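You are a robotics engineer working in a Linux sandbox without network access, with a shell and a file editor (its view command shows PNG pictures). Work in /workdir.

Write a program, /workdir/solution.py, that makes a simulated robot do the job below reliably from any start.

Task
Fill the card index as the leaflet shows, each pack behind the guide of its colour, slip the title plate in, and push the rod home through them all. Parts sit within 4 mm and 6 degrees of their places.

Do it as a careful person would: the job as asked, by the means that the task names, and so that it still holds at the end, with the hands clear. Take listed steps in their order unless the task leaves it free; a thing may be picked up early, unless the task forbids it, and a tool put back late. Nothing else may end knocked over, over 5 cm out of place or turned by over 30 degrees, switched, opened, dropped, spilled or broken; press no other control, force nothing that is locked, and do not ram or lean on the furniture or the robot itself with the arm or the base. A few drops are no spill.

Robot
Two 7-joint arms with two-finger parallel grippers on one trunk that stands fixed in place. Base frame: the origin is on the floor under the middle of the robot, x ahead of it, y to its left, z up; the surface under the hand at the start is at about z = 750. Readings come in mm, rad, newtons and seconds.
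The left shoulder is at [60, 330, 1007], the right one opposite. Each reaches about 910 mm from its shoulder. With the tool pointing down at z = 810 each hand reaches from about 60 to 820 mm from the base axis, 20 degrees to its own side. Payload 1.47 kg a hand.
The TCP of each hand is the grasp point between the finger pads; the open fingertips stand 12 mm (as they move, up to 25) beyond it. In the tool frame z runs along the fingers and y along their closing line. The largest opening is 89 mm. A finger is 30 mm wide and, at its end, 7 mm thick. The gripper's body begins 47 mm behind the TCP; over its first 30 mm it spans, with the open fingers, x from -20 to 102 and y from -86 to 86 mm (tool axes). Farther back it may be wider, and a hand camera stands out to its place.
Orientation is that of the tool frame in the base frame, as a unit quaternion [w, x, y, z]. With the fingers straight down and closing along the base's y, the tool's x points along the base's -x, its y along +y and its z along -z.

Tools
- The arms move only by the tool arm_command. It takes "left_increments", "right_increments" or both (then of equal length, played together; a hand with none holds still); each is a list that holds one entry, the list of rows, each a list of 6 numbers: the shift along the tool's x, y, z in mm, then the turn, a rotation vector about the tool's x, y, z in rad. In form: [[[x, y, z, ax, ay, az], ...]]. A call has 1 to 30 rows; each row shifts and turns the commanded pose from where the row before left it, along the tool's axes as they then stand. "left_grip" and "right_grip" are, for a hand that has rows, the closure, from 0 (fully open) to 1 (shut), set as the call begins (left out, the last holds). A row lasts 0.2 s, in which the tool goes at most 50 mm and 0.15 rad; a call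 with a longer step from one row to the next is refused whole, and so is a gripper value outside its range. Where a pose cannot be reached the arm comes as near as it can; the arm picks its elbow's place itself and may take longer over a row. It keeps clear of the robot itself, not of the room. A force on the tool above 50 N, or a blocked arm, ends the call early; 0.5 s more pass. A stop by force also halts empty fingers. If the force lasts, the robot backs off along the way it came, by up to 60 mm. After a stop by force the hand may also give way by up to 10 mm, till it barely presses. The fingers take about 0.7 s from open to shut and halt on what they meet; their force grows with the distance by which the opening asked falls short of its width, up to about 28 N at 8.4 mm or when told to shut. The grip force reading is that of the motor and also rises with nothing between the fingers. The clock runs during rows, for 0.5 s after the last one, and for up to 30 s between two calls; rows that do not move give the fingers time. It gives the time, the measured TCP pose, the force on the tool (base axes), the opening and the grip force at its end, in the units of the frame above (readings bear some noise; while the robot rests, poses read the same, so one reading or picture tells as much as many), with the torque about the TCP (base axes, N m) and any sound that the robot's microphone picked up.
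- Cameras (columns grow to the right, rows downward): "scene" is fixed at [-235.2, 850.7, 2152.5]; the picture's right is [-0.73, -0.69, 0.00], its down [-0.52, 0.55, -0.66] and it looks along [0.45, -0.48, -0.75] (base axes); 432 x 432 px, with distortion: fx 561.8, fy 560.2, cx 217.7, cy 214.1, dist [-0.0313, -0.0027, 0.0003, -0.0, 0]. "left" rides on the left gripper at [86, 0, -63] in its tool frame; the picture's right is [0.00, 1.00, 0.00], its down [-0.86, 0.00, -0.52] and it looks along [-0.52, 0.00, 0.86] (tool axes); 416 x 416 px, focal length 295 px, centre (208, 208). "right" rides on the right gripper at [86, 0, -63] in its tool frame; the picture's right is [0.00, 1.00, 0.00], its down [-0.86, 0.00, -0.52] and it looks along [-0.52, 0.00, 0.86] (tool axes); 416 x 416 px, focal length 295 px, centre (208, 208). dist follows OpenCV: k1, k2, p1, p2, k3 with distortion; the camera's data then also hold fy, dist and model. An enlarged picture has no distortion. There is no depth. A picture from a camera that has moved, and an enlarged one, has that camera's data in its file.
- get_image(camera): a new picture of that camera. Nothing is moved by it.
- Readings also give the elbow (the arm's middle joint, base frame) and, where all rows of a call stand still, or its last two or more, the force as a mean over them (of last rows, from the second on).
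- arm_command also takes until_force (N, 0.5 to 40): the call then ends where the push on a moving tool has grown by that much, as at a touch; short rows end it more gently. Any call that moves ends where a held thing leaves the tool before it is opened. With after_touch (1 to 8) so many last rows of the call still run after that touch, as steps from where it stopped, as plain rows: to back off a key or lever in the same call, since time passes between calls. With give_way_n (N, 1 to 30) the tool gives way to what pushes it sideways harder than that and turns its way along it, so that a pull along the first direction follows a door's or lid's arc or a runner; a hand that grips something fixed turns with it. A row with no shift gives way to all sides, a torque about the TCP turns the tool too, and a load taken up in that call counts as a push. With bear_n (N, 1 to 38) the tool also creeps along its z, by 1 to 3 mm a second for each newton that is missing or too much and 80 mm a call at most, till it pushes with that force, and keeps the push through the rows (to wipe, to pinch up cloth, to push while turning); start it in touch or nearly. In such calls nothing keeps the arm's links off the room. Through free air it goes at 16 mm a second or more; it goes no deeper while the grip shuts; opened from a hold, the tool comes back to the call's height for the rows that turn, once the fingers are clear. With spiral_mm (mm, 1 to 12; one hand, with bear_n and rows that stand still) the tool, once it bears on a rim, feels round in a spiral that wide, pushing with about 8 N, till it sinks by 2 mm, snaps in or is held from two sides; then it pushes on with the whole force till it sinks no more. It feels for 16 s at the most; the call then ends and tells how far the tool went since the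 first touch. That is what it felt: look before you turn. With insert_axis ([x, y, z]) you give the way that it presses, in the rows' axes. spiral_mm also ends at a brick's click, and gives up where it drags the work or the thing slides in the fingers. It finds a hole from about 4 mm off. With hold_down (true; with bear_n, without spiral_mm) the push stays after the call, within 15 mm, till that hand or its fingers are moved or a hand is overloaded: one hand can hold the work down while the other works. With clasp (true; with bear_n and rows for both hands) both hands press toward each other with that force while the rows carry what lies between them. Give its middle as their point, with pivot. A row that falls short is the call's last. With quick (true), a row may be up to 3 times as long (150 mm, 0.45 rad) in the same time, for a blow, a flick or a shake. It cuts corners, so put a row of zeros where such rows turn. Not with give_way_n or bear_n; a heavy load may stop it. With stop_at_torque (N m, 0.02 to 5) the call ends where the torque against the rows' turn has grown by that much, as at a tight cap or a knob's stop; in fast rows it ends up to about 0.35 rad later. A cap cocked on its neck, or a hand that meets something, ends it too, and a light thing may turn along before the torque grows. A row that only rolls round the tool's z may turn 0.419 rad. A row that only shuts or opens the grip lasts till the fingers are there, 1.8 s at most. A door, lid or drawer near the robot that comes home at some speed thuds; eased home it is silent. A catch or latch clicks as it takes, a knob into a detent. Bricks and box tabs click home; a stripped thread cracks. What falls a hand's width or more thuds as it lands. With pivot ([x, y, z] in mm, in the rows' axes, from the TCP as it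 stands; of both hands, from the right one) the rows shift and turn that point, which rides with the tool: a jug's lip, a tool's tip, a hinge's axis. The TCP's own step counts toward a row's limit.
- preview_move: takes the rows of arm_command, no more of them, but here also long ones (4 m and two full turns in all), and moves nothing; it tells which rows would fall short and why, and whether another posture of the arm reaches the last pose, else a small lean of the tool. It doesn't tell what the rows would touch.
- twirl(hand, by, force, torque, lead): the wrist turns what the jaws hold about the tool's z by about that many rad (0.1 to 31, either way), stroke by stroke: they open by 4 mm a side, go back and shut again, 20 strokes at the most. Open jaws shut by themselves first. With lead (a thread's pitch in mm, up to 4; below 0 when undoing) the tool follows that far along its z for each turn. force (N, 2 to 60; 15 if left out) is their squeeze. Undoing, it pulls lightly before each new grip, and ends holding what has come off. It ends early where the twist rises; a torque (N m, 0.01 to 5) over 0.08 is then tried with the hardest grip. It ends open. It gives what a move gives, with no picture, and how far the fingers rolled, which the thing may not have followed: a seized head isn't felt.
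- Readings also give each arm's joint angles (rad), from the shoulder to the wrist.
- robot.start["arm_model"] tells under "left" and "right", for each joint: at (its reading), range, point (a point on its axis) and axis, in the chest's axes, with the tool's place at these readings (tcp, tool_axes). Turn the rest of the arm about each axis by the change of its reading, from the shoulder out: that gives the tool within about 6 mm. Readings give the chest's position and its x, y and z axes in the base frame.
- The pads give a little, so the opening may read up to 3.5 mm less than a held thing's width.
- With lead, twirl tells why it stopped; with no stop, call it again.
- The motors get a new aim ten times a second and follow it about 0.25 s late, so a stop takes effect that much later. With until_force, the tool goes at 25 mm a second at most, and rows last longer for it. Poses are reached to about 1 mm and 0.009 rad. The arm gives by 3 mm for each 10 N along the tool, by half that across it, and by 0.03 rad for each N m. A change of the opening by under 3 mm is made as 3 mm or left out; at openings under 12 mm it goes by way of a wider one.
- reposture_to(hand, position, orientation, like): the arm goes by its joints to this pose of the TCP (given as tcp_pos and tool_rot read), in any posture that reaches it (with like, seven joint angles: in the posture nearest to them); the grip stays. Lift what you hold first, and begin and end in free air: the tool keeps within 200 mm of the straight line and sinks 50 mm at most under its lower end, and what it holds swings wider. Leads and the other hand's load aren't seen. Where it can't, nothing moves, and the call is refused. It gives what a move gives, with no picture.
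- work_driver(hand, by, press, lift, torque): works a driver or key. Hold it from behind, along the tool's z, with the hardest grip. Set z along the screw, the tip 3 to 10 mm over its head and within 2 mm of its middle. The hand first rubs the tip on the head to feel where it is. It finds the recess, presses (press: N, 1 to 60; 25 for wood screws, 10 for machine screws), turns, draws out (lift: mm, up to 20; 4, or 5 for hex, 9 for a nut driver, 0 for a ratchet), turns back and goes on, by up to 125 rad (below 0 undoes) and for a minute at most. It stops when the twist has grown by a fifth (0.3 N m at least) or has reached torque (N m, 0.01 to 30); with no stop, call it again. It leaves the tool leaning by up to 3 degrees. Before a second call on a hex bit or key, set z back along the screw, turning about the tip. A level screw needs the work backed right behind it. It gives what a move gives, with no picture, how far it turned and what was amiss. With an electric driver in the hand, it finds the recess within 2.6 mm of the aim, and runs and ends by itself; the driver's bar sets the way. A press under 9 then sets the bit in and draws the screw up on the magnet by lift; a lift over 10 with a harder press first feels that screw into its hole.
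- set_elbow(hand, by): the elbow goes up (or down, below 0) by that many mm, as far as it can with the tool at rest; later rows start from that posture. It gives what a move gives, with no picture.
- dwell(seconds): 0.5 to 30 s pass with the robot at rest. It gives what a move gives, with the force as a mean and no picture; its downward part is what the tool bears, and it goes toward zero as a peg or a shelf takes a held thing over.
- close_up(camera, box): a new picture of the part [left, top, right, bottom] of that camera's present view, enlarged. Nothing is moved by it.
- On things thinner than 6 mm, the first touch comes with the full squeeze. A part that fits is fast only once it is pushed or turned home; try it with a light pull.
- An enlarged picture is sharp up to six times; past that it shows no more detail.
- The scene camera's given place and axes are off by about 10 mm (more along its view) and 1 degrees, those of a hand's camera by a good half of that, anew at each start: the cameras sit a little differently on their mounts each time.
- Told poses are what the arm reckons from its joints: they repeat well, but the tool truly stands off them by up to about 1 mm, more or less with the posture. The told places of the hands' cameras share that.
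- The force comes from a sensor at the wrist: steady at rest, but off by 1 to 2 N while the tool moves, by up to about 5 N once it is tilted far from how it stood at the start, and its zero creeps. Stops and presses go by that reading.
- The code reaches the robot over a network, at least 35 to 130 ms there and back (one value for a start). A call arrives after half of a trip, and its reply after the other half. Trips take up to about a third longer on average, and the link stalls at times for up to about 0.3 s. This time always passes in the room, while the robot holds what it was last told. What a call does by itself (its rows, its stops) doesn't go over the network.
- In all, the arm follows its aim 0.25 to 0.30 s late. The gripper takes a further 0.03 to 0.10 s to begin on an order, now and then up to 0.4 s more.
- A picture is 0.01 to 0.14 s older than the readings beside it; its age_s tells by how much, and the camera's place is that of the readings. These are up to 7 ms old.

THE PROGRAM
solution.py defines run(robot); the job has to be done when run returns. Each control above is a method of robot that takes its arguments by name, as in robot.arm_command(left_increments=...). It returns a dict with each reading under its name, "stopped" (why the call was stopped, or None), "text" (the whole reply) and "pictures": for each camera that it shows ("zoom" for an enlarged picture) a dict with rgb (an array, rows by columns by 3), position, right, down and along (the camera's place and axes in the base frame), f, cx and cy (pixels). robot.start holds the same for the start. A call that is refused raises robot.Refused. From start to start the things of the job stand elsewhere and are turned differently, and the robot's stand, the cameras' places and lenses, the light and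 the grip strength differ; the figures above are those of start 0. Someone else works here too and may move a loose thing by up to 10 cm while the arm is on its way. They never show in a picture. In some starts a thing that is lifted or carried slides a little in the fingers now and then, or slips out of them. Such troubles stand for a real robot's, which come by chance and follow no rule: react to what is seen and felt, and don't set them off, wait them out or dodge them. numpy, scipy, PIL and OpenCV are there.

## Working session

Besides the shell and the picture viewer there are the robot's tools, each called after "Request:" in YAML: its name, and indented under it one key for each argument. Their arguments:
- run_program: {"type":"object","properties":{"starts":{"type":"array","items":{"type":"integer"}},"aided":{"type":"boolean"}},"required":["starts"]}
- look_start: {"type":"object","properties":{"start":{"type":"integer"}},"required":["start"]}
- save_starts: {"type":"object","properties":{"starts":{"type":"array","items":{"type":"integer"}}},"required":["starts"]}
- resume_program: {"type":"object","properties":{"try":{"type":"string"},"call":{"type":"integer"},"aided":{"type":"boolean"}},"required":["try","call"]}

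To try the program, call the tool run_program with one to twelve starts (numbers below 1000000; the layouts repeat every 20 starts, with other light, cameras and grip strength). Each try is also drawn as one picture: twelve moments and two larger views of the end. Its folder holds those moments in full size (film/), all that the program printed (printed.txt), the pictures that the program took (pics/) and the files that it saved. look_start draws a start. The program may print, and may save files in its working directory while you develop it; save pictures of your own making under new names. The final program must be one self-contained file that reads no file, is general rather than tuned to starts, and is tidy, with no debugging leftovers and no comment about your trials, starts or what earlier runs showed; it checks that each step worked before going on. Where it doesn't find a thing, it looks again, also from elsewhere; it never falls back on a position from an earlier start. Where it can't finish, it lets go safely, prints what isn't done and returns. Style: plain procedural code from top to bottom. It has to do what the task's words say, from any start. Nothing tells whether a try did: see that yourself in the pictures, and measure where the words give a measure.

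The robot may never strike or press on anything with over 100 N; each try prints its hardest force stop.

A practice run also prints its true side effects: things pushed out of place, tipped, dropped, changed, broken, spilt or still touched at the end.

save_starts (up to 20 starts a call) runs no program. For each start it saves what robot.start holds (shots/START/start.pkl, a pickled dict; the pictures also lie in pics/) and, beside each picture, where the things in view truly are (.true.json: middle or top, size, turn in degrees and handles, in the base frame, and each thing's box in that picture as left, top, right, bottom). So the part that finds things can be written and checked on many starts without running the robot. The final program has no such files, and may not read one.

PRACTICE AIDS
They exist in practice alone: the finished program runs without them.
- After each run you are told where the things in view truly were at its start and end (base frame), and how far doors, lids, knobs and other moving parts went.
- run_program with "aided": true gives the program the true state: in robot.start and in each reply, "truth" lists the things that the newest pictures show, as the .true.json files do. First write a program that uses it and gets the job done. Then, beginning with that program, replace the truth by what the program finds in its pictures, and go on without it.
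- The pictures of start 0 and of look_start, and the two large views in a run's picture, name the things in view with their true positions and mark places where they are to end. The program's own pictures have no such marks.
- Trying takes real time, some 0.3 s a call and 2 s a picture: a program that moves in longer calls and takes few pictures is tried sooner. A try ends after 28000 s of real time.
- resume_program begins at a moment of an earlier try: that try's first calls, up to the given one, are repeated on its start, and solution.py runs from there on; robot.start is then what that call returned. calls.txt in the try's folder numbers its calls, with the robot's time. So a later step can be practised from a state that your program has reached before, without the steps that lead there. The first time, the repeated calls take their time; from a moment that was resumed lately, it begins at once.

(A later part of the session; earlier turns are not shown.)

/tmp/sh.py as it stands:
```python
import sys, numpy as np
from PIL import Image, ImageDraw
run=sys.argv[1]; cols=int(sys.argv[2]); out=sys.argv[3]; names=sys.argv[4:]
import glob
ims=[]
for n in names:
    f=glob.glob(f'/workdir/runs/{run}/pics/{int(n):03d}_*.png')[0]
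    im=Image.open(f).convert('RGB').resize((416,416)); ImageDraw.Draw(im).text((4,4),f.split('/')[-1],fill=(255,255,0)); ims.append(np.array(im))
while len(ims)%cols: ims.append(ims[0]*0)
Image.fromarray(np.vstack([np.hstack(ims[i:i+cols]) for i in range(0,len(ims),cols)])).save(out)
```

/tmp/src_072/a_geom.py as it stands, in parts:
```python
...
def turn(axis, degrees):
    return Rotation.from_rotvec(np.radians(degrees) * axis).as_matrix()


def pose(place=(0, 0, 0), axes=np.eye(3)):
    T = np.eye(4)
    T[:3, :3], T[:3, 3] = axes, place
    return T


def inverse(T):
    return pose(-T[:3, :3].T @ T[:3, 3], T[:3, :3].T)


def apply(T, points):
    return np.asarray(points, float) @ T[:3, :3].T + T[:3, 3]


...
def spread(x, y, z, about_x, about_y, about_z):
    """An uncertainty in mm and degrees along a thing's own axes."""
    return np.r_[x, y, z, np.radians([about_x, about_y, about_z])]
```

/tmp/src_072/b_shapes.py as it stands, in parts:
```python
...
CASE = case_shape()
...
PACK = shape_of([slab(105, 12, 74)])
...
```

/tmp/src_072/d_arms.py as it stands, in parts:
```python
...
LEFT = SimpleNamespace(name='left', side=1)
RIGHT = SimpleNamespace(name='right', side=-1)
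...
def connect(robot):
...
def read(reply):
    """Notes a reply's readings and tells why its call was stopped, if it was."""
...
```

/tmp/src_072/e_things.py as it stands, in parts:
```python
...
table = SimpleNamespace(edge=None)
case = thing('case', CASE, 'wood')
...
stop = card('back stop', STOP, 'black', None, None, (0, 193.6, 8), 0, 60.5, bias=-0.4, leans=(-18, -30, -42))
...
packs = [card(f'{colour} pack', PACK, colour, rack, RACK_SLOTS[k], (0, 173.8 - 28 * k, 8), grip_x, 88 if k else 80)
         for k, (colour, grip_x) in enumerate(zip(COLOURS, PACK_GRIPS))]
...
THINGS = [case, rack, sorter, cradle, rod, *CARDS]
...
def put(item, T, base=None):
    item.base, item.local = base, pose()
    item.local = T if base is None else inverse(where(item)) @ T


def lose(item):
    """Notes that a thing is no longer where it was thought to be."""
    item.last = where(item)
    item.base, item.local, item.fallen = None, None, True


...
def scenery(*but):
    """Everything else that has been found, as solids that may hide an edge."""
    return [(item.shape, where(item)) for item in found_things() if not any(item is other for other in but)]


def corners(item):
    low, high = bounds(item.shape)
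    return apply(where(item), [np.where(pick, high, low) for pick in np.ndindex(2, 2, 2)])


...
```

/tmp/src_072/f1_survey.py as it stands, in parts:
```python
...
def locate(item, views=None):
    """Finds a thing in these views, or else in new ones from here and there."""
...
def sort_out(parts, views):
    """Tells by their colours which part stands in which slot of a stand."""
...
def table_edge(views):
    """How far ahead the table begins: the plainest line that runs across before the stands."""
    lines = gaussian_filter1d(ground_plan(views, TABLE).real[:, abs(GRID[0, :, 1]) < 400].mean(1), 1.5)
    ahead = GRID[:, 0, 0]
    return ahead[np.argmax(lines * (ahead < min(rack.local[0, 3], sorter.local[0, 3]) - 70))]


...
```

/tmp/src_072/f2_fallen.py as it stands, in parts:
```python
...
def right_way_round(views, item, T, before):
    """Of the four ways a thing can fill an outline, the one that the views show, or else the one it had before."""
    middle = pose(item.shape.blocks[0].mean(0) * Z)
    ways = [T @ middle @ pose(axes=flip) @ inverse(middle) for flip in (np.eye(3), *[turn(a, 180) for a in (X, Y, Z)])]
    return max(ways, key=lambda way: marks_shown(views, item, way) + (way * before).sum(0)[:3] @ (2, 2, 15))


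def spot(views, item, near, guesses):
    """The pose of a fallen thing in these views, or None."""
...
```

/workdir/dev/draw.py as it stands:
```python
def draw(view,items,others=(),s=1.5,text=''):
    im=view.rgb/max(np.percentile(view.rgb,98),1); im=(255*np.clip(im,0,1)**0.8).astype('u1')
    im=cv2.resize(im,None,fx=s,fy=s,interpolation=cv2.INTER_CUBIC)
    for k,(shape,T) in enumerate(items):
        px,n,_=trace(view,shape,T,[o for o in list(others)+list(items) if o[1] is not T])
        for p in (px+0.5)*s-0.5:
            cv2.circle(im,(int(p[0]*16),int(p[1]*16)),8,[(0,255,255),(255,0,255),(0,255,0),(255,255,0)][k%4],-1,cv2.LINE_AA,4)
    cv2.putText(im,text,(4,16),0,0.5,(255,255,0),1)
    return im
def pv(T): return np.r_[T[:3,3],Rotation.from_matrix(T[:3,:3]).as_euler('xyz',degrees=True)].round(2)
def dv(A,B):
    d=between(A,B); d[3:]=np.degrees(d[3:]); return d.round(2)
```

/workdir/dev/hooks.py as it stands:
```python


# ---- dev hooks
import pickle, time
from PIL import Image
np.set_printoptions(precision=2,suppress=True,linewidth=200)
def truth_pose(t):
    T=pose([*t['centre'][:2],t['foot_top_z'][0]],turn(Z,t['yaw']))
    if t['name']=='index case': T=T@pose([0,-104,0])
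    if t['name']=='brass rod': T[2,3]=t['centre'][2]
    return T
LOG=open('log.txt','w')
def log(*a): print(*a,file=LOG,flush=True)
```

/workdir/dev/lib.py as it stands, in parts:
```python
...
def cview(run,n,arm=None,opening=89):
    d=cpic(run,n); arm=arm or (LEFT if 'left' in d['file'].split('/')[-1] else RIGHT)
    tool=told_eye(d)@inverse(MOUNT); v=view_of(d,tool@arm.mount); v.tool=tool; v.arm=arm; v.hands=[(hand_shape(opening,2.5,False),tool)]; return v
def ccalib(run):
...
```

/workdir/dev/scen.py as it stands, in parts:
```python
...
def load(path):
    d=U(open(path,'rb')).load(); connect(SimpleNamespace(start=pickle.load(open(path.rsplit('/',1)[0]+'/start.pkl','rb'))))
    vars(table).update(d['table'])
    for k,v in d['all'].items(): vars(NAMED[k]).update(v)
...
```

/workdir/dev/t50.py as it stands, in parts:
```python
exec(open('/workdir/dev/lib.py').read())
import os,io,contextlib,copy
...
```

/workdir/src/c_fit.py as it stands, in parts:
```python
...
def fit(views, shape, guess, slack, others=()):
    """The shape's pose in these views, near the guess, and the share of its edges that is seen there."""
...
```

View /workdir/runs/072_start567/film.png

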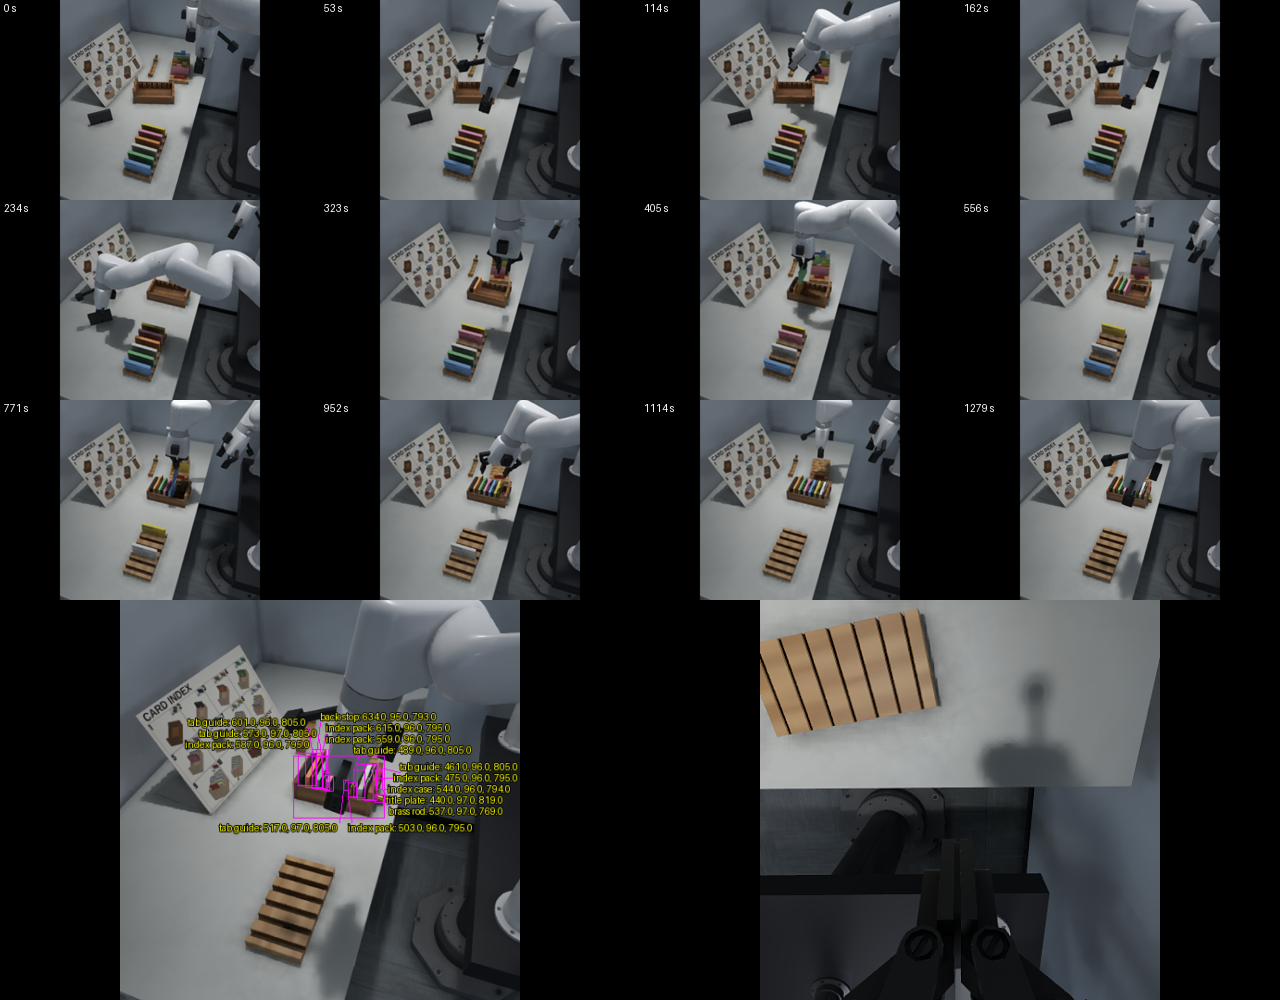

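Request:
run_program:
  starts: [573,574,575,576,577,578]

```text
start 573: the program ran to its end; ended at 1029 s after 667 calls; force stops 0; side effects: none; picture: runs/073_start573/film.png
truly, at the start (base frame, mm): index case middle [701.0, 67.0, 794.0], turned -54.0 degrees; index pack middle [553.0, 463.0, 795.0], turned 16.0 degrees; tab guide middle [643.0, -324.0, 805.0], turned 23.0 degrees; index pack middle [583.0, 359.0, 795.0], turned 16.0 degrees; tab guide middle [605.0, -236.0, 805.0], turned 23.0 degrees; index pack middle [533.0, 532.0, 795.0], turned 16.0 degrees; tab guide middle [655.0, -354.0, 805.0], turned 23.0 degrees; index pack middle [573.0, 394.0, 795.0], turned 16.0 degrees; tab guide middle [592.0, -207.0, 805.0], turned 23.0 degrees; index pack middle [543.0, 498.0, 795.0], turned 16.0 degrees; tab guide middle [630.0, -295.0, 805.0], turned 23.0 degrees; index pack middle [563.0, 428.0, 795.0], turned 16.0 degrees; tab guide middle [617.0, -265.0, 805.0], turned 23.0 degrees; back stop middle [809.0, 425.0, 785.0], turned 12.0 degrees; title plate middle [579.0, -177.0, 778.0], turned 23.0 degrees; brass rod middle [807.0, -212.0, 770.0], turned 33.0 degrees
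truly, at the end (base frame, mm): index case middle [583.0, 14.0, 794.0], turned -90.0 degrees; index pack middle [514.0, 15.0, 795.0], turned -90.0 degrees; tab guide middle [499.0, 15.0, 805.0], turned -90.0 degrees; index pack middle [541.0, 14.0, 795.0], turned -90.0 degrees; tab guide middle [527.0, 14.0, 805.0], turned -90.0 degrees; index pack middle [569.0, 14.0, 795.0], turned -90.0 degrees; tab guide middle [556.0, 14.0, 805.0], turned -90.0 degrees; index pack middle [598.0, 14.0, 795.0], turned -90.0 degrees; tab guide middle [584.0, 14.0, 805.0], turned -90.0 degrees; index pack middle [626.0, 14.0, 795.0], turned -90.0 degrees; tab guide middle [612.0, 14.0, 805.0], turned -90.0 degrees; index pack middle [653.0, 14.0, 795.0], turned -90.0 degrees; tab guide middle [640.0, 14.0, 805.0], turned -90.0 degrees; back stop middle [673.0, 14.0, 793.0], turned -90.0 degrees; title plate middle [479.0, 14.0, 819.0], turned -90.0 degrees; brass rod middle [575.0, 14.0, 769.0], turned -90.0 degrees
The card index is filled.

start 574: the program ran to its end; ended at 1273 s after 790 calls; force stops 0; side effects: none; picture: runs/073_start574/film.png
truly, at the start (base frame, mm): index case middle [565.0, 36.0, 794.0], turned 134.0 degrees; index pack middle [474.0, 329.0, 795.0], turned -26.0 degrees; tab guide middle [484.0, -374.0, 805.0], turned -6.0 degrees; index pack middle [426.0, 233.0, 795.0], turned -26.0 degrees; tab guide middle [494.0, -279.0, 805.0], turned -6.0 degrees; index pack middle [506.0, 394.0, 795.0], turned -26.0 degrees; tab guide middle [481.0, -406.0, 805.0], turned -6.0 degrees; index pack middle [442.0, 265.0, 795.0], turned -26.0 degrees; tab guide middle [497.0, -247.0, 805.0], turned -6.0 degrees; index pack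 middle [490.0, 362.0, 795.0], turned -26.0 degrees; tab guide middle [487.0, -342.0, 805.0], turned -6.0 degrees; index pack middle [458.0, 297.0, 795.0], turned -26.0 degrees; tab guide middle [490.0, -310.0, 805.0], turned -6.0 degrees; back stop middle [686.0, 268.0, 785.0], turned -26.0 degrees; title plate middle [500.0, -215.0, 778.0], turned -6.0 degrees; brass rod middle [626.0, -307.0, 770.0], turned 18.0 degrees
truly, at the end (base frame, mm): index case middle [521.0, -1.0, 794.0], turned -91.0 degrees; index pack middle [452.0, 0.0, 795.0], turned -91.0 degrees; tab guide middle [438.0, 2.0, 805.0], turned -91.0 degrees; index pack middle [480.0, 0.0, 795.0], turned -91.0 degrees; tab guide middle [466.0, 0.0, 805.0], turned -91.0 degrees; index pack middle [508.0, 0.0, 795.0], turned -91.0 degrees; tab guide middle [494.0, 0.0, 805.0], turned -91.0 degrees; index pack middle [536.0, -1.0, 795.0], turned -91.0 degrees; tab guide middle [521.0, -1.0, 805.0], turned -91.0 degrees; index pack middle [564.0, -2.0, 795.0], turned -91.0 degrees; tab guide middle [550.0, -1.0, 805.0], turned -91.0 degrees; index pack middle [592.0, -3.0, 795.0], turned -91.0 degrees; tab guide middle [578.0, -2.0, 805.0], turned -91.0 degrees; back stop middle [611.0, -2.0, 793.0], turned -91.0 degrees; title plate middle [416.0, 1.0, 819.0], turned -92.0 degrees; brass rod middle [514.0, -1.0, 769.0], turned -91.0 degrees
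Trouble: the left hand did not get there (stopped in row 4 (left hand): the held thing left the tool; the commanded pose is now the measured one)
The card index is filled.

start 575: the program ran to its end; ended at 1031 s after 659 calls; force stops 0; side effects: none; picture: runs/073_start575/film.png
truly, at the start (base frame, mm): index case middle [589.0, 75.0, 794.0], turned 59.0 degrees; index pack middle [463.0, 397.0, 795.0], turned -21.0 degrees; tab guide middle [493.0, -255.0, 805.0], turned -21.0 degrees; index pack middle [425.0, 296.0, 795.0], turned -21.0 degrees; tab guide middle [527.0, -166.0, 805.0], turned -21.0 degrees; index pack middle [489.0, 465.0, 795.0], turned -21.0 degrees; tab guide middle [481.0, -285.0, 805.0], turned -21.0 degrees; index pack middle [438.0, 330.0, 795.0], turned -21.0 degrees; tab guide middle [539.0, -136.0, 805.0], turned -21.0 degrees; index pack middle [476.0, 431.0, 795.0], turned -21.0 degrees; tab guide middle [504.0, -226.0, 805.0], turned -21.0 degrees; index pack middle [450.0, 364.0, 795.0], turned -21.0 degrees; tab guide middle [516.0, -196.0, 805.0], turned -21.0 degrees; back stop middle [710.0, 279.0, 785.0], turned -16.0 degrees; title plate middle [550.0, -106.0, 778.0], turned -21.0 degrees; brass rod middle [676.0, -326.0, 770.0], turned 12.0 degrees
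truly, at the end (base frame, mm): index case middle [523.0, 38.0, 794.0], turned -90.0 degrees; index pack middle [454.0, 38.0, 795.0], turned -90.0 degrees; tab guide middle [439.0, 39.0, 805.0], turned -89.0 degrees; index pack middle [482.0, 38.0, 795.0], turned -90.0 degrees; tab guide middle [468.0, 38.0, 805.0], turned -90.0 degrees; index pack middle [509.0, 39.0, 795.0], turned -90.0 degrees; tab guide middle [496.0, 39.0, 805.0], turned -90.0 degrees; index pack middle [538.0, 39.0, 795.0], turned -90.0 degrees; tab guide middle [523.0, 39.0, 805.0], turned -90.0 degrees; index pack middle [566.0, 38.0, 795.0], turned -90.0 degrees; tab guide middle [552.0, 40.0, 805.0], turned -90.0 degrees; index pack middle [593.0, 38.0, 795.0], turned -90.0 degrees; tab guide middle [580.0, 40.0, 805.0], turned -90.0 degrees; back stop middle [613.0, 38.0, 793.0], turned -90.0 degrees; title plate middle [418.0, 38.0, 819.0], turned -90.0 degrees; brass rod middle [515.0, 39.0, 769.0], turned -90.0 degrees
The card index is filled.

start 576: the program ran to its end; ended at 994 s after 640 calls; force stops 0; side effects: none; picture: runs/073_start576/film.png
truly, at the start (base frame, mm): index case middle [522.0, 62.0, 794.0], turned -4.0 degrees; index pack middle [521.0, 416.0, 795.0], turned 4.0 degrees; tab guide middle [427.0, -314.0, 805.0], turned 4.0 degrees; index pack middle [529.0, 309.0, 795.0], turned 4.0 degrees; tab guide middle [420.0, -218.0, 805.0], turned 4.0 degrees; index pack middle [516.0, 488.0, 795.0], turned 4.0 degrees; tab guide middle [430.0, -345.0, 805.0], turned 4.0 degrees; index pack middle [526.0, 345.0, 795.0], turned 4.0 degrees; tab guide middle [418.0, -186.0, 805.0], turned 4.0 degrees; index pack middle [518.0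, 452.0, 795.0], turned 4.0 degrees; tab guide middle [425.0, -282.0, 805.0], turned 4.0 degrees; index pack middle [524.0, 381.0, 795.0], turned 4.0 degrees; tab guide middle [423.0, -250.0, 805.0], turned 4.0 degrees; back stop middle [697.0, 244.0, 785.0], turned -37.0 degrees; title plate middle [416.0, -154.0, 778.0], turned 4.0 degrees; brass rod middle [703.0, -324.0, 770.0], turned 16.0 degrees
truly, at the end (base frame, mm): index case middle [523.0, -3.0, 794.0], turned -90.0 degrees; index pack middle [454.0, -3.0, 795.0], turned -90.0 degrees; tab guide middle [440.0, -3.0, 805.0], turned -90.0 degrees; index pack middle [482.0, -3.0, 795.0], turned -90.0 degrees; tab guide middle [468.0, -3.0, 805.0], turned -90.0 degrees; index pack middle [510.0, -4.0, 795.0], turned -90.0 degrees; tab guide middle [496.0, -3.0, 805.0], turned -90.0 degrees; index pack middle [538.0, -2.0, 795.0], turned -90.0 degrees; tab guide middle [524.0, -3.0, 805.0], turned -90.0 degrees; index pack middle [566.0, -2.0, 795.0], turned -90.0 degrees; tab guide middle [552.0, -3.0, 805.0], turned -90.0 degrees; index pack middle [594.0, -2.0, 795.0], turned -90.0 degrees; tab guide middle [580.0, -3.0, 805.0], turned -90.0 degrees; back stop middle [613.0, -3.0, 793.0], turned -90.0 degrees; title plate middle [419.0, -2.0, 819.0], turned -90.0 degrees; brass rod middle [516.0, -3.0, 769.0], turned -90.0 degrees
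The card index is filled.

start 577: the program ran to its end; ended at 1084 s after 693 calls; force stops 0; side effects: none; picture: runs/073_start577/film.png
truly, at the start (base frame, mm): index case middle [699.0, 99.0, 794.0], turned 88.0 degrees; index pack middle [564.0, 379.0, 795.0], turned 7.0 degrees; tab guide middle [625.0, -312.0, 805.0], turned 1.0 degrees; index pack middle [577.0, 272.0, 795.0], turned 7.0 degrees; tab guide middle [624.0, -216.0, 805.0], turned 1.0 degrees; index pack middle [555.0, 451.0, 795.0], turned 7.0 degrees; tab guide middle [625.0, -344.0, 805.0], turned 1.0 degrees; index pack middle [573.0, 308.0, 795.0], turned 7.0 degrees; tab guide middle [623.0, -184.0, 805.0], turned 1.0 degrees; index pack middle [560.0, 415.0, 795.0], turned 7.0 degrees; tab guide middle [625.0, -280.0, 805.0], turned 1.0 degrees; index pack middle [569.0, 344.0, 795.0], turned 7.0 degrees; tab guide middle [624.0, -248.0, 805.0], turned 1.0 degrees; back stop middle [735.0, 352.0, 785.0], turned 34.0 degrees; title plate middle [623.0, -152.0, 778.0], turned 1.0 degrees; brass rod middle [778.0, -158.0, 770.0], turned 7.0 degrees
truly, at the end (base frame, mm): index case middle [583.0, 14.0, 794.0], turned -90.0 degrees; index pack middle [513.0, 15.0, 795.0], turned -90.0 degrees; tab guide middle [499.0, 14.0, 805.0], turned -90.0 degrees; index pack middle [541.0, 14.0, 795.0], turned -90.0 degrees; tab guide middle [527.0, 15.0, 805.0], turned -90.0 degrees; index pack middle [569.0, 15.0, 795.0], turned -90.0 degrees; tab guide middle [555.0, 14.0, 805.0], turned -90.0 degrees; index pack middle [597.0, 14.0, 795.0], turned -90.0 degrees; tab guide middle [583.0, 14.0, 805.0], turned -90.0 degrees; index pack middle [625.0,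 15.0, 795.0], turned -90.0 degrees; tab guide middle [611.0, 15.0, 805.0], turned -90.0 degrees; index pack middle [653.0, 15.0, 795.0], turned -90.0 degrees; tab guide middle [639.0, 14.0, 805.0], turned -90.0 degrees; back stop middle [673.0, 15.0, 793.0], turned -90.0 degrees; title plate middle [477.0, 15.0, 819.0], turned -90.0 degrees; brass rod middle [575.0, 14.0, 769.0], turned -90.0 degrees
Trouble: the right hand did not get there (stopped in row 5 (right hand): the held thing left the tool; the commanded pose is now the measured one)
The card index is filled.

start 578: the program ran to its end; ended at 1018 s after 653 calls; force stops 0; side effects: none; picture: runs/073_start578/film.png
truly, at the start (base frame, mm): index case middle [576.0, 142.0, 794.0], turned 86.0 degrees; index pack middle [450.0, 368.0, 795.0], turned 26.0 degrees; tab guide middle [417.0, -339.0, 805.0], turned 3.0 degrees; index pack middle [497.0, 271.0, 795.0], turned 26.0 degrees; tab guide middle [412.0, -243.0, 805.0], turned 3.0 degrees; index pack middle [418.0, 433.0, 795.0], turned 26.0 degrees; tab guide middle [419.0, -371.0, 805.0], turned 3.0 degrees; index pack middle [482.0, 303.0, 795.0], turned 26.0 degrees; tab guide middle [410.0, -211.0, 805.0], turned 3.0 degrees; index pack middle [434.0, 400.0, 795.0], turned 26.0 degrees; tab guide middle [415.0, -307.0, 805.0], turned 3.0 degrees; index pack middle [466.0, 336.0, 795.0], turned 26.0 degrees; tab guide middle [413.0, -275.0, 805.0], turned 3.0 degrees; back stop middle [791.0, 294.0, 785.0], turned 22.0 degrees; title plate middle [408.0, -179.0, 778.0], turned 3.0 degrees; brass rod middle [675.0, -183.0, 770.0], turned -17.0 degrees
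truly, at the end (base frame, mm): index case middle [523.0, -1.0, 794.0], turned -89.0 degrees; index pack middle [453.0, -1.0, 795.0], turned -89.0 degrees; tab guide middle [439.0, -1.0, 805.0], turned -89.0 degrees; index pack middle [481.0, -2.0, 795.0], turned -89.0 degrees; tab guide middle [467.0, -1.0, 805.0], turned -90.0 degrees; index pack middle [509.0, 0.0, 795.0], turned -89.0 degrees; tab guide middle [495.0, -1.0, 805.0], turned -89.0 degrees; index pack middle [538.0, 0.0, 795.0], turned -89.0 degrees; tab guide middle [523.0, -1.0, 805.0], turned -89.0 degrees; index pack middle [566.0, -1.0, 795.0], turned -89.0 degrees; tab guide middle [552.0, 0.0, 805.0], turned -89.0 degrees; index pack middle [593.0, 0.0, 795.0], turned -89.0 degrees; tab guide middle [580.0, 0.0, 805.0], turned -89.0 degrees; back stop middle [613.0, -1.0, 793.0], turned -89.0 degrees; title plate middle [418.0, -2.0, 819.0], turned -89.0 degrees; brass rod middle [515.0, 0.0, 769.0], turned -89.0 degrees
The card index is filled.
```

```bash
cd /workdir && cmp solution.py /tmp/final_072.py && echo same
```

```text
same
```

Request:
run_program:
  starts: [579,580,581,582,583,584,585,588]

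```text
start 579: the program ran to its end; ended at 1004 s after 644 calls; force stops 0; side effects: none; picture: runs/074_start579/film.png
truly, at the start (base frame, mm): index case middle [514.0, -52.0, 794.0], turned -97.0 degrees; index pack middle [476.0, 246.0, 795.0], turned -4.0 degrees; tab guide middle [536.0, -408.0, 805.0], turned 8.0 degrees; index pack middle [468.0, 139.0, 795.0], turned -4.0 degrees; tab guide middle [523.0, -313.0, 805.0], turned 8.0 degrees; index pack middle [482.0, 318.0, 795.0], turned -4.0 degrees; tab guide middle [541.0, -440.0, 805.0], turned 8.0 degrees; index pack middle [471.0, 175.0, 795.0], turned -4.0 degrees; tab guide middle [518.0, -282.0, 805.0], turned 8.0 degrees; index pack middle [479.0, 282.0, 795.0], turned -4.0 degrees; tab guide middle [532.0, -377.0, 805.0], turned 8.0 degrees; index pack middle [474.0, 210.0, 795.0], turned -4.0 degrees; tab guide middle [527.0, -345.0, 805.0], turned 8.0 degrees; back stop middle [644.0, 267.0, 785.0], turned -13.0 degrees; title plate middle [514.0, -250.0, 778.0], turned 8.0 degrees; brass rod middle [692.0, -388.0, 770.0], turned -10.0 degrees
truly, at the end (base frame, mm): index case middle [524.0, -1.0, 794.0], turned -90.0 degrees; index pack middle [455.0, 0.0, 795.0], turned -90.0 degrees; tab guide middle [441.0, 0.0, 805.0], turned -90.0 degrees; index pack middle [482.0, 0.0, 795.0], turned -90.0 degrees; tab guide middle [469.0, 0.0, 805.0], turned -90.0 degrees; index pack middle [511.0, -1.0, 795.0], turned -90.0 degrees; tab guide middle [497.0, -1.0, 805.0], turned -90.0 degrees; index pack middle [539.0, 0.0, 795.0], turned -90.0 degrees; tab guide middle [524.0, 0.0, 805.0], turned -90.0 degrees; index pack middle [567.0, 0.0, 795.0], turned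 -90.0 degrees; tab guide middle [553.0, 0.0, 805.0], turned -90.0 degrees; index pack middle [594.0, -1.0, 795.0], turned -90.0 degrees; tab guide middle [581.0, 0.0, 805.0], turned -90.0 degrees; back stop middle [614.0, 0.0, 793.0], turned -90.0 degrees; title plate middle [419.0, 0.0, 819.0], turned -90.0 degrees; brass rod middle [516.0, -1.0, 769.0], turned -90.0 degrees
The card index is filled.

start 580: the program ran to its end; ended at 997 s after 634 calls; force stops 0; side effects: none; picture: runs/074_start580/film.png
truly, at the start (base frame, mm): index case middle [610.0, 67.0, 794.0], turned 104.0 degrees; index pack middle [492.0, 299.0, 795.0], turned -2.0 degrees; tab guide middle [558.0, -321.0, 805.0], turned 17.0 degrees; index pack middle [487.0, 191.0, 795.0], turned -2.0 degrees; tab guide middle [529.0, -230.0, 805.0], turned 17.0 degrees; index pack middle [494.0, 371.0, 795.0], turned -2.0 degrees; tab guide middle [568.0, -352.0, 805.0], turned 17.0 degrees; index pack middle [489.0, 227.0, 795.0], turned -2.0 degrees; tab guide middle [520.0, -199.0, 805.0], turned 17.0 degrees; index pack middle [493.0, 335.0, 795.0], turned -2.0 degrees; tab guide middle [549.0, -291.0, 805.0], turned 17.0 degrees; index pack middle [490.0, 263.0, 795.0], turned -2.0 degrees; tab guide middle [539.0, -260.0, 805.0], turned 17.0 degrees; back stop middle [662.0, 247.0, 785.0], turned -39.0 degrees; title plate middle [510.0, -169.0, 778.0], turned 17.0 degrees; brass rod middle [752.0, -264.0, 770.0], turned -21.0 degrees
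truly, at the end (base frame, mm): index case middle [574.0, -1.0, 794.0], turned -90.0 degrees; index pack middle [504.0, -1.0, 795.0], turned -90.0 degrees; tab guide middle [490.0, -1.0, 805.0], turned -90.0 degrees; index pack middle [533.0, -1.0, 795.0], turned -90.0 degrees; tab guide middle [519.0, -2.0, 805.0], turned -90.0 degrees; index pack middle [560.0, -1.0, 795.0], turned -90.0 degrees; tab guide middle [546.0, -1.0, 805.0], turned -90.0 degrees; index pack middle [589.0, -1.0, 795.0], turned -90.0 degrees; tab guide middle [575.0, 0.0, 805.0], turned -90.0 degrees; index pack middle [617.0, -1.0, 795.0], turned -90.0 degrees; tab guide middle [603.0, -1.0, 805.0], turned -90.0 degrees; index pack middle [644.0, 0.0, 795.0], turned -90.0 degrees; tab guide middle [631.0, -1.0, 805.0], turned -90.0 degrees; back stop middle [664.0, 0.0, 793.0], turned -90.0 degrees; title plate middle [469.0, -1.0, 819.0], turned -90.0 degrees; brass rod middle [566.0, -1.0, 769.0], turned -90.0 degrees
The card index is filled.

start 581: the program ran to its end; ended at 1107 s after 666 calls; force stops 0; side effects: none; picture: runs/074_start581/film.png
truly, at the start (base frame, mm): index case middle [645.0, -36.0, 794.0], turned -167.0 degrees; index pack middle [560.0, 269.0, 795.0], turned 2.0 degrees; tab guide middle [474.0, -383.0, 805.0], turned -10.0 degrees; index pack middle [563.0, 161.0, 795.0], turned 2.0 degrees; tab guide middle [491.0, -288.0, 805.0], turned -10.0 degrees; index pack middle [558.0, 341.0, 795.0], turned 2.0 degrees; tab guide middle [469.0, -415.0, 805.0], turned -10.0 degrees; index pack middle [562.0, 197.0, 795.0], turned 2.0 degrees; tab guide middle [497.0, -257.0, 805.0], turned -10.0 degrees; index pack middle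 [559.0, 305.0, 795.0], turned 2.0 degrees; tab guide middle [480.0, -352.0, 805.0], turned -10.0 degrees; index pack middle [561.0, 233.0, 795.0], turned 2.0 degrees; tab guide middle [485.0, -320.0, 805.0], turned -10.0 degrees; back stop middle [698.0, 215.0, 785.0], turned -30.0 degrees; title plate middle [502.0, -225.0, 778.0], turned -10.0 degrees; brass rod middle [705.0, -320.0, 770.0], turned 18.0 degrees
truly, at the end (base frame, mm): index case middle [572.0, 0.0, 794.0], turned -90.0 degrees; index pack middle [503.0, -1.0, 795.0], turned -90.0 degrees; tab guide middle [489.0, 0.0, 805.0], turned -90.0 degrees; index pack middle [530.0, 0.0, 795.0], turned -90.0 degrees; tab guide middle [517.0, 1.0, 805.0], turned -90.0 degrees; index pack middle [558.0, 0.0, 795.0], turned -90.0 degrees; tab guide middle [544.0, 1.0, 805.0], turned -90.0 degrees; index pack middle [587.0, 1.0, 795.0], turned -90.0 degrees; tab guide middle [573.0, 0.0, 805.0], turned -90.0 degrees; index pack middle [615.0, 1.0, 795.0], turned -90.0 degrees; tab guide middle [601.0, 1.0, 805.0], turned -90.0 degrees; index pack middle [642.0, 1.0, 795.0], turned -89.0 degrees; tab guide middle [629.0, 0.0, 805.0], turned -90.0 degrees; back stop middle [662.0, 2.0, 793.0], turned -90.0 degrees; title plate middle [467.0, 0.0, 819.0], turned -90.0 degrees; brass rod middle [564.0, 0.0, 769.0], turned -90.0 degrees
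Trouble: the case was not where it had stood
The card index is filled.

start 582: the program ran to its end; ended at 1203 s after 786 calls; force stops 0; side effects: none; picture: runs/074_start582/film.png
truly, at the start (base frame, mm): index case middle [568.0, 66.0, 794.0], turned 117.0 degrees; index pack middle [473.0, 331.0, 795.0], turned -26.0 degrees; tab guide middle [477.0, -264.0, 805.0], turned 10.0 degrees; index pack middle [424.0, 234.0, 795.0], turned -26.0 degrees; tab guide middle [461.0, -169.0, 805.0], turned 10.0 degrees; index pack middle [505.0, 395.0, 795.0], turned -26.0 degrees; tab guide middle [482.0, -295.0, 805.0], turned 10.0 degrees; index pack middle [440.0, 266.0, 795.0], turned -26.0 degrees; tab guide middle [456.0, -137.0, 805.0], turned 10.0 degrees; index pack middle [489.0, 363.0, 795.0], turned -26.0 degrees; tab guide middle [472.0, -232.0, 805.0], turned 10.0 degrees; index pack middle [457.0, 299.0, 795.0], turned -26.0 degrees; tab guide middle [466.0, -201.0, 805.0], turned 10.0 degrees; back stop middle [663.0, 343.0, 785.0], turned -29.0 degrees; title plate middle [450.0, -106.0, 778.0], turned 10.0 degrees; brass rod middle [750.0, -167.0, 770.0], turned 3.0 degrees
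truly, at the end (base frame, mm): index case middle [522.0, 31.0, 794.0], turned -91.0 degrees; index pack middle [452.0, 33.0, 795.0], turned -91.0 degrees; tab guide middle [438.0, 33.0, 805.0], turned -91.0 degrees; index pack middle [480.0, 32.0, 795.0], turned -91.0 degrees; tab guide middle [466.0, 32.0, 805.0], turned -91.0 degrees; index pack middle [508.0, 31.0, 795.0], turned -91.0 degrees; tab guide middle [494.0, 31.0, 805.0], turned -91.0 degrees; index pack middle [537.0, 31.0, 795.0], turned -91.0 degrees; tab guide middle [522.0, 32.0, 805.0], turned -91.0 degrees; index pack middle [565.0, 32.0, 795.0], turned -91.0 degrees; tab guide middle [551.0, 31.0, 805.0], turned -91.0 degrees; index pack middle [592.0, 31.0, 795.0], turned -91.0 degrees; tab guide middle [579.0, 31.0, 805.0], turned -91.0 degrees; back stop middle [612.0, 31.0, 793.0], turned -91.0 degrees; title plate middle [417.0, 33.0, 819.0], turned -91.0 degrees; brass rod middle [514.0, 31.0, 769.0], turned -91.0 degrees
Trouble: the right hand did not get there (stopped in row 4 (right hand): the held thing left the tool; the commanded pose is now the measured one)
Trouble: the title plate was not where it had been
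The card index is filled.

start 583: the program ran to its end; ended at 996 s after 639 calls; force stops 0; side effects: none; picture: runs/074_start583/film.png
truly, at the start (base frame, mm): index case middle [472.0, -3.0, 794.0], turned 77.0 degrees; index pack middle [439.0, 234.0, 795.0], turned -7.0 degrees; tab guide middle [410.0, -312.0, 805.0], turned -3.0 degrees; index pack middle [427.0, 127.0, 795.0], turned -7.0 degrees; tab guide middle [415.0, -217.0, 805.0], turned -3.0 degrees; index pack middle [448.0, 306.0, 795.0], turned -7.0 degrees; tab guide middle [408.0, -344.0, 805.0], turned -3.0 degrees; index pack middle [431.0, 162.0, 795.0], turned -7.0 degrees; tab guide middle [417.0, -185.0, 805.0], turned -3.0 degrees; index pack middle [444.0, 270.0, 795.0], turned -7.0 degrees; tab guide middle [411.0, -280.0, 805.0], turned -3.0 degrees; index pack middle [435.0, 198.0, 795.0], turned -7.0 degrees; tab guide middle [413.0, -249.0, 805.0], turned -3.0 degrees; back stop middle [571.0, 203.0, 785.0], turned 30.0 degrees; title plate middle [419.0, -153.0, 778.0], turned -3.0 degrees; brass rod middle [636.0, -342.0, 770.0], turned -12.0 degrees
truly, at the end (base frame, mm): index case middle [485.0, -9.0, 794.0], turned -90.0 degrees; index pack middle [415.0, -9.0, 795.0], turned -91.0 degrees; tab guide middle [401.0, -8.0, 805.0], turned -90.0 degrees; index pack middle [443.0, -9.0, 795.0], turned -90.0 degrees; tab guide middle [429.0, -8.0, 805.0], turned -90.0 degrees; index pack middle [471.0, -9.0, 795.0], turned -90.0 degrees; tab guide middle [457.0, -9.0, 805.0], turned -90.0 degrees; index pack middle [499.0, -9.0, 795.0], turned -90.0 degrees; tab guide middle [485.0, -9.0, 805.0], turned -90.0 degrees; index pack middle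 [527.0, -9.0, 795.0], turned -90.0 degrees; tab guide middle [513.0, -9.0, 805.0], turned -90.0 degrees; index pack middle [555.0, -9.0, 795.0], turned -90.0 degrees; tab guide middle [541.0, -9.0, 805.0], turned -90.0 degrees; back stop middle [575.0, -9.0, 793.0], turned -90.0 degrees; title plate middle [380.0, -7.0, 819.0], turned -90.0 degrees; brass rod middle [477.0, -8.0, 769.0], turned -90.0 degrees
The card index is filled.

start 584: the program ran to its end; ended at 393 s after 206 calls; force stops 0; side effects: none; picture: runs/074_start584/film.png
truly, at the start (base frame, mm): index case middle [422.0, 20.0, 794.0], turned 102.0 degrees; index pack middle [417.0, 267.0, 795.0], turned 5.0 degrees; tab guide middle [469.0, -416.0, 805.0], turned 18.0 degrees; index pack middle [427.0, 159.0, 795.0], turned 5.0 degrees; tab guide middle [440.0, -325.0, 805.0], turned 18.0 degrees; index pack middle [411.0, 338.0, 795.0], turned 5.0 degrees; tab guide middle [479.0, -447.0, 805.0], turned 18.0 degrees; index pack middle [424.0, 195.0, 795.0], turned 5.0 degrees; tab guide middle [430.0, -295.0, 805.0], turned 18.0 degrees; index pack middle [414.0, 302.0, 795.0], turned 5.0 degrees; tab guide middle [459.0, -386.0, 805.0], turned 18.0 degrees; index pack middle [420.0, 231.0, 795.0], turned 5.0 degrees; tab guide middle [449.0, -356.0, 805.0], turned 18.0 degrees; back stop middle [598.0, 172.0, 785.0], turned 21.0 degrees; title plate middle [420.0, -264.0, 778.0], turned 18.0 degrees; brass rod middle [597.0, -377.0, 770.0], turned -14.0 degrees
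truly, at the end (base frame, mm): index case middle [482.0, 0.0, 794.0], turned -90.0 degrees; index pack middle [417.0, 267.0, 795.0], turned 5.0 degrees; tab guide middle [469.0, -416.0, 805.0], turned 18.0 degrees; index pack middle [427.0, 159.0, 795.0], turned 5.0 degrees; tab guide middle [440.0, -325.0, 805.0], turned 18.0 degrees; index pack middle [411.0, 338.0, 795.0], turned 5.0 degrees; tab guide middle [479.0, -447.0, 805.0], turned 18.0 degrees; index pack middle [424.0, 195.0, 795.0], turned 5.0 degrees; tab guide middle [430.0, -295.0, 805.0], turned 18.0 degrees; index pack middle [414.0, 302.0, 795.0], turned 5.0 degrees; tab guide middle [459.0, -386.0, 805.0], turned 18.0 degrees; index pack middle [502.0, 1.0, 784.0], turned -13.0 degrees; tab guide middle [449.0, -356.0, 805.0], turned 18.0 degrees; back stop middle [572.0, 1.0, 793.0], turned -90.0 degrees; title plate middle [420.0, -264.0, 778.0], turned 18.0 degrees; brass rod middle [597.0, -377.0, 770.0], turned -14.0 degrees
Trouble: the left hand did not get there (stopped in row 5 (left hand): the held thing left the tool; the commanded pose is now the measured one)
Trouble: the left hand did not get there (stopped in row 16 (left hand): the held thing left the tool; the commanded pose is now the measured one)
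Trouble: there is no room to take the orange pack
Trouble: there is no room to take the orange pack
Trouble: there is no room to take the orange pack
Trouble: there is no room to take the orange pack
Trouble: there is no room to take the orange pack
Trouble: there is no room to take the orange pack
Trouble: there is no room to take the orange pack
Trouble: there is no room to take the orange pack
Trouble: there is no room to take the orange pack
Trouble: there is no room to take the orange pack
Trouble: there is no room to take the orange pack
Trouble: there is no room to take the orange pack
Not done: orange pack, orange guide, green pack, green guide, pink pack, pink guide, blue pack, blue guide, yellow pack, yellow guide, grey pack, grey guide, title plate, rod

start 585: the program ran to its end; ended at 1013 s after 646 calls; force stops 0; side effects: none; picture: runs/074_start585/film.png
truly, at the start (base frame, mm): index case middle [567.0, 61.0, 794.0], turned 162.0 degrees; index pack middle [387.0, 215.0, 795.0], turned 5.0 degrees; tab guide middle [493.0, -320.0, 805.0], turned -10.0 degrees; index pack middle [396.0, 107.0, 795.0], turned 5.0 degrees; tab guide middle [509.0, -225.0, 805.0], turned -10.0 degrees; index pack middle [381.0, 287.0, 795.0], turned 5.0 degrees; tab guide middle [488.0, -351.0, 805.0], turned -10.0 degrees; index pack middle [393.0, 143.0, 795.0], turned 5.0 degrees; tab guide middle [515.0, -194.0, 805.0], turned -10.0 degrees; index pack middle [384.0, 251.0, 795.0], turned 5.0 degrees; tab guide middle [499.0, -288.0, 805.0], turned -10.0 degrees; index pack middle [390.0, 179.0, 795.0], turned 5.0 degrees; tab guide middle [504.0, -257.0, 805.0], turned -10.0 degrees; back stop middle [646.0, 252.0, 785.0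], turned -29.0 degrees; title plate middle [520.0, -162.0, 778.0], turned -10.0 degrees; brass rod middle [644.0, -399.0, 770.0], turned 5.0 degrees
truly, at the end (base frame, mm): index case middle [483.0, -25.0, 794.0], turned -90.0 degrees; index pack middle [413.0, -26.0, 795.0], turned -90.0 degrees; tab guide middle [400.0, -25.0, 805.0], turned -90.0 degrees; index pack middle [442.0, -25.0, 795.0], turned -90.0 degrees; tab guide middle [427.0, -25.0, 805.0], turned -90.0 degrees; index pack middle [470.0, -25.0, 795.0], turned -90.0 degrees; tab guide middle [455.0, -26.0, 805.0], turned -90.0 degrees; index pack middle [498.0, -25.0, 795.0], turned -90.0 degrees; tab guide middle [484.0, -25.0, 805.0], turned -90.0 degrees; index pack middle [526.0, -24.0, 795.0], turned -90.0 degrees; tab guide middle [512.0, -25.0, 805.0], turned -90.0 degrees; index pack middle [553.0, -24.0, 795.0], turned -90.0 degrees; tab guide middle [540.0, -25.0, 805.0], turned -90.0 degrees; back stop middle [573.0, -25.0, 793.0], turned -90.0 degrees; title plate middle [378.0, -25.0, 819.0], turned -90.0 degrees; brass rod middle [475.0, -24.0, 769.0], turned -90.0 degrees
The card index is filled.

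start 588: the program ran to its end; ended at 1043 s after 644 calls; force stops 0; side effects: none; picture: runs/074_start588/film.png
truly, at the start (base frame, mm): index case middle [498.0, 44.0, 794.0], turned 56.0 degrees; index pack middle [373.0, 462.0, 795.0], turned 6.0 degrees; tab guide middle [336.0, -281.0, 805.0], turned -16.0 degrees; index pack middle [384.0, 354.0, 795.0], turned 6.0 degrees; tab guide middle [362.0, -188.0, 805.0], turned -16.0 degrees; index pack middle [366.0, 534.0, 795.0], turned 6.0 degrees; tab guide middle [328.0, -312.0, 805.0], turned -16.0 degrees; index pack middle [381.0, 390.0, 795.0], turned 6.0 degrees; tab guide middle [370.0, -157.0, 805.0], turned -16.0 degrees; index pack middle [370.0, 498.0, 795.0], turned 6.0 degrees; tab guide middle [345.0, -250.0, 805.0], turned -16.0 degrees; index pack middle [377.0, 426.0, 795.0], turned 6.0 degrees; tab guide middle [353.0, -219.0, 805.0], turned -16.0 degrees; back stop middle [527.0, 423.0, 785.0], turned 4.0 degrees; title plate middle [379.0, -127.0, 778.0], turned -16.0 degrees; brass rod middle [521.0, -269.0, 770.0], turned -3.0 degrees
truly, at the end (base frame, mm): index case middle [483.0, 6.0, 794.0], turned -89.0 degrees; index pack middle [414.0, 6.0, 795.0], turned -89.0 degrees; tab guide middle [400.0, 6.0, 805.0], turned -89.0 degrees; index pack middle [441.0, 6.0, 795.0], turned -89.0 degrees; tab guide middle [428.0, 6.0, 805.0], turned -89.0 degrees; index pack middle [470.0, 7.0, 795.0], turned -90.0 degrees; tab guide middle [456.0, 6.0, 805.0], turned -89.0 degrees; index pack middle [498.0, 7.0, 795.0], turned -89.0 degrees; tab guide middle [484.0, 7.0, 805.0], turned -89.0 degrees; index pack middle [526.0, 8.0, 795.0], turned -89.0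 degrees; tab guide middle [512.0, 7.0, 805.0], turned -89.0 degrees; index pack middle [553.0, 7.0, 795.0], turned -89.0 degrees; tab guide middle [540.0, 7.0, 805.0], turned -89.0 degrees; back stop middle [573.0, 8.0, 793.0], turned -89.0 degrees; title plate middle [379.0, 5.0, 819.0], turned -89.0 degrees; brass rod middle [475.0, 7.0, 769.0], turned -89.0 degrees
The card index is filled.
```

```bash
cd /workdir; ls runs/074_start584/pics/*.png | sed 's/.*\///' | tr '\n' ' '; N=$(ls runs/074_start584/pics/*.png | sed 's/.*\///; s/_.*//' | tail -8); python3 /tmp/sh.py 074_start584 4 v/a.png $N
```

```text
000_left.png 000_right.png 000_scene.png 006_right.png 010_right.png 015_left.png 018_left.png 025_right.png 030_right.png 034_right.png 037_right.png 044_left.png 048_left.png 052_left.png 055_left.png 064_right.png 068_right.png 081_right.png 090_left.png 094_left.png 108_left.png 111_left.png 114_left.png 118_left.png 123_zoom.png 127_zoom.png 131_zoom.png 135_zoom.png 144_left.png 163_left.png 165_zoom.png 169_left.png 172_zoom.png 183_zoom.png 191_left.png 194_left.png 208_left.png 211_left.png 214_left.png 218_left.png 222_zoom.png 226_zoom.png 231_zoom.png 234_zoom.png 
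```

View /workdir/v/a.png

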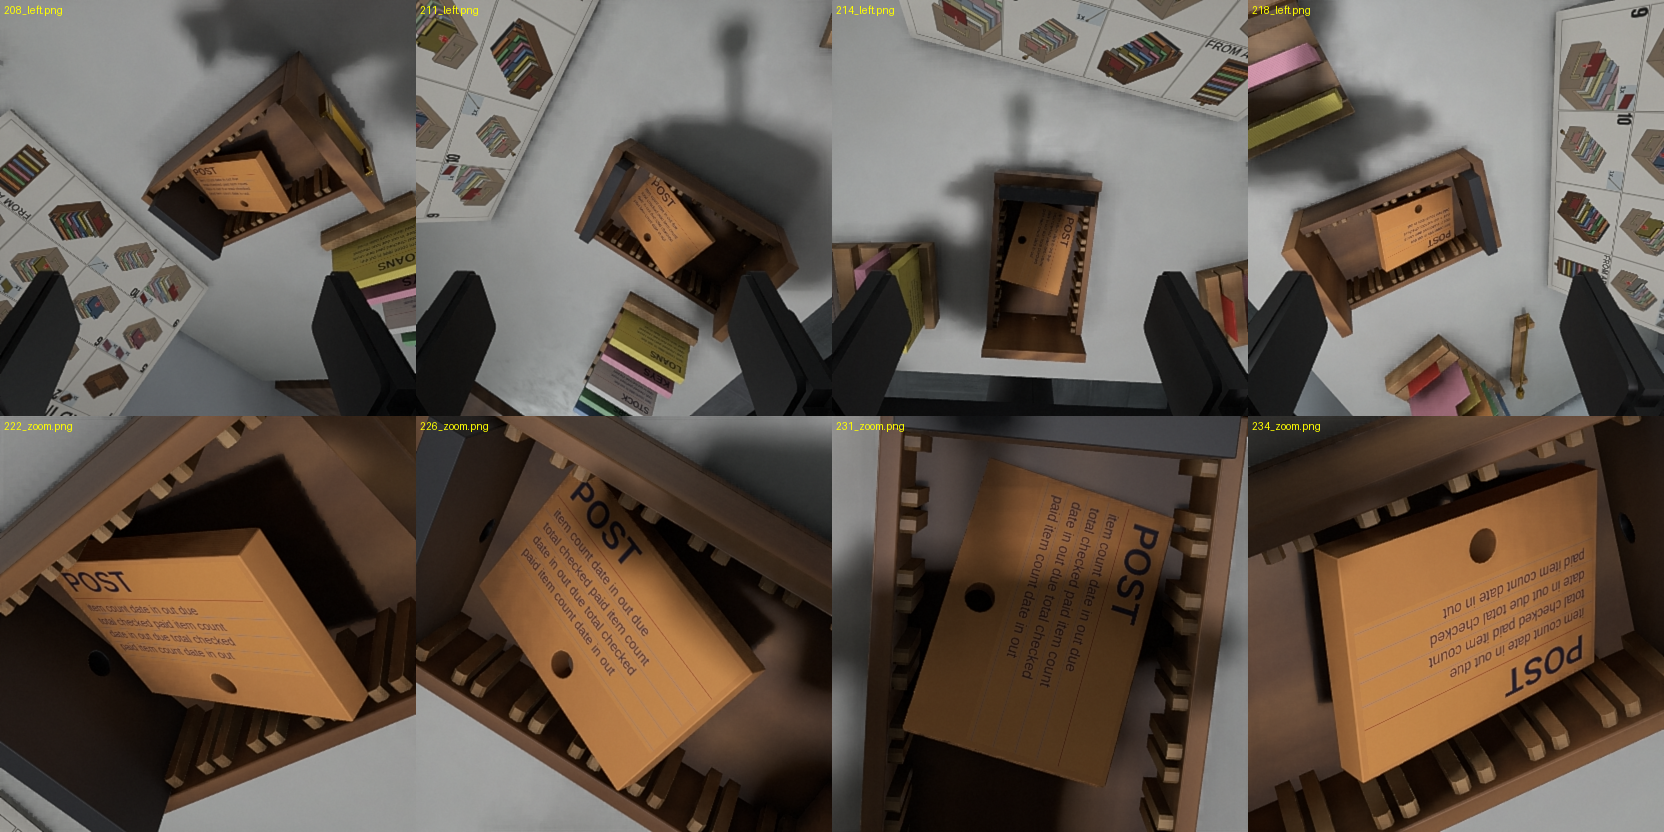

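Request:
save_starts:
  starts: [584]

```text
shots/584: start.pkl, pics/000_scene.true.json, pics/000_right.true.json, pics/000_left.true.json
```

```bash
cd /workdir && cat dev/mk.sh; cat dev/proto.py; tail -4 runs/074_start584/calls.txt; cat > dev/t51.py <<'EOF'
exec(open('/workdir/dev/lib.py').read())
run='074_start584'
connect(SimpleNamespace(start=pickle.load(open('/workdir/shots/584/start.pkl','rb'))))
V,N=ccalib(run)
for it in (sorter,rack,cradle,stop): locate(it,V)
sort_out(packs,V); sort_out(guides,V); table.edge=table_edge(V)
case.local=pose((482,0,750),turn(Z,-90))@pose((0,-104,0)); stop.base,stop.local=case,stop.seat
W=[cview(run,n,LEFT) for n in (208,211,214,218,222,226,231,234)]
p=packs[0]; lose(p); p.last=pose((502,1,770))
case.local=fit(W,CASE,case.local,spread(2,2,.3,.1,.1,1),scenery(case))[0]
T=spot(W[:4],p,np.array([502,1,784.]),[]); T=right_way_round(W,p,T,T); T,q=fit(W,PACK,T,spread(2,2,2,2,2,2),scenery(p)); put(p,T)
print(q,pv(T),(inverse(case.local)@T).round(2)); print(apply(inverse(case.local),corners(p)).round(), table.edge)
class _P(pickle.Pickler):
    def persistent_id(s,o): return o.name if any(o is t for t in THINGS+[LEFT,RIGHT]) else None
keep=lambda t:{k:v for k,v in vars(t).items() if k not in ('shape','robot','grips','seat','lowest','paint')}
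_P(open('/workdir/runs/074_start584/cp206.pkl','wb')).dump(dict(n=206,table=vars(table),all={t.name:keep(t) for t in THINGS+[LEFT,RIGHT]}))
EOF
```

```text
#!/bin/bash
cd /workdir
if [ -z "$1" ]; then cat src/*.py > solution.py; else cat src/*.py dev/hooks.py dev/draw.py "$@" > solution.py; fi
python3 -m py_compile solution.py && wc -l solution.py
_persist=persist; _run=run
def persist(robot,step,*parts):
    if LAST[0]['time_s']>0: checkpoint(parts[0].name if parts else step.__name__)
    def logged(*p):
        try: step(*p)
        except Exception as e: log('TROUBLE',LAST[0]['time_s'],'call',LEFT.robot.n,e); raise
    return _persist(robot,logged,*parts)
def run(robot):
    _run(Counted(robot))
    import resource; log('MEM',resource.getrusage(0).ru_maxrss//1024)

RESUME=None
def resume(robot,path,steps):
    restore(robot,path); read(robot.start)
    for s in steps:
        if not persist(LEFT.robot,*s): break
203 357.9 s arm_command
204 361.1 s reposture_to
205 392.0 s reposture_to
206 392.9 s reposture_to
```

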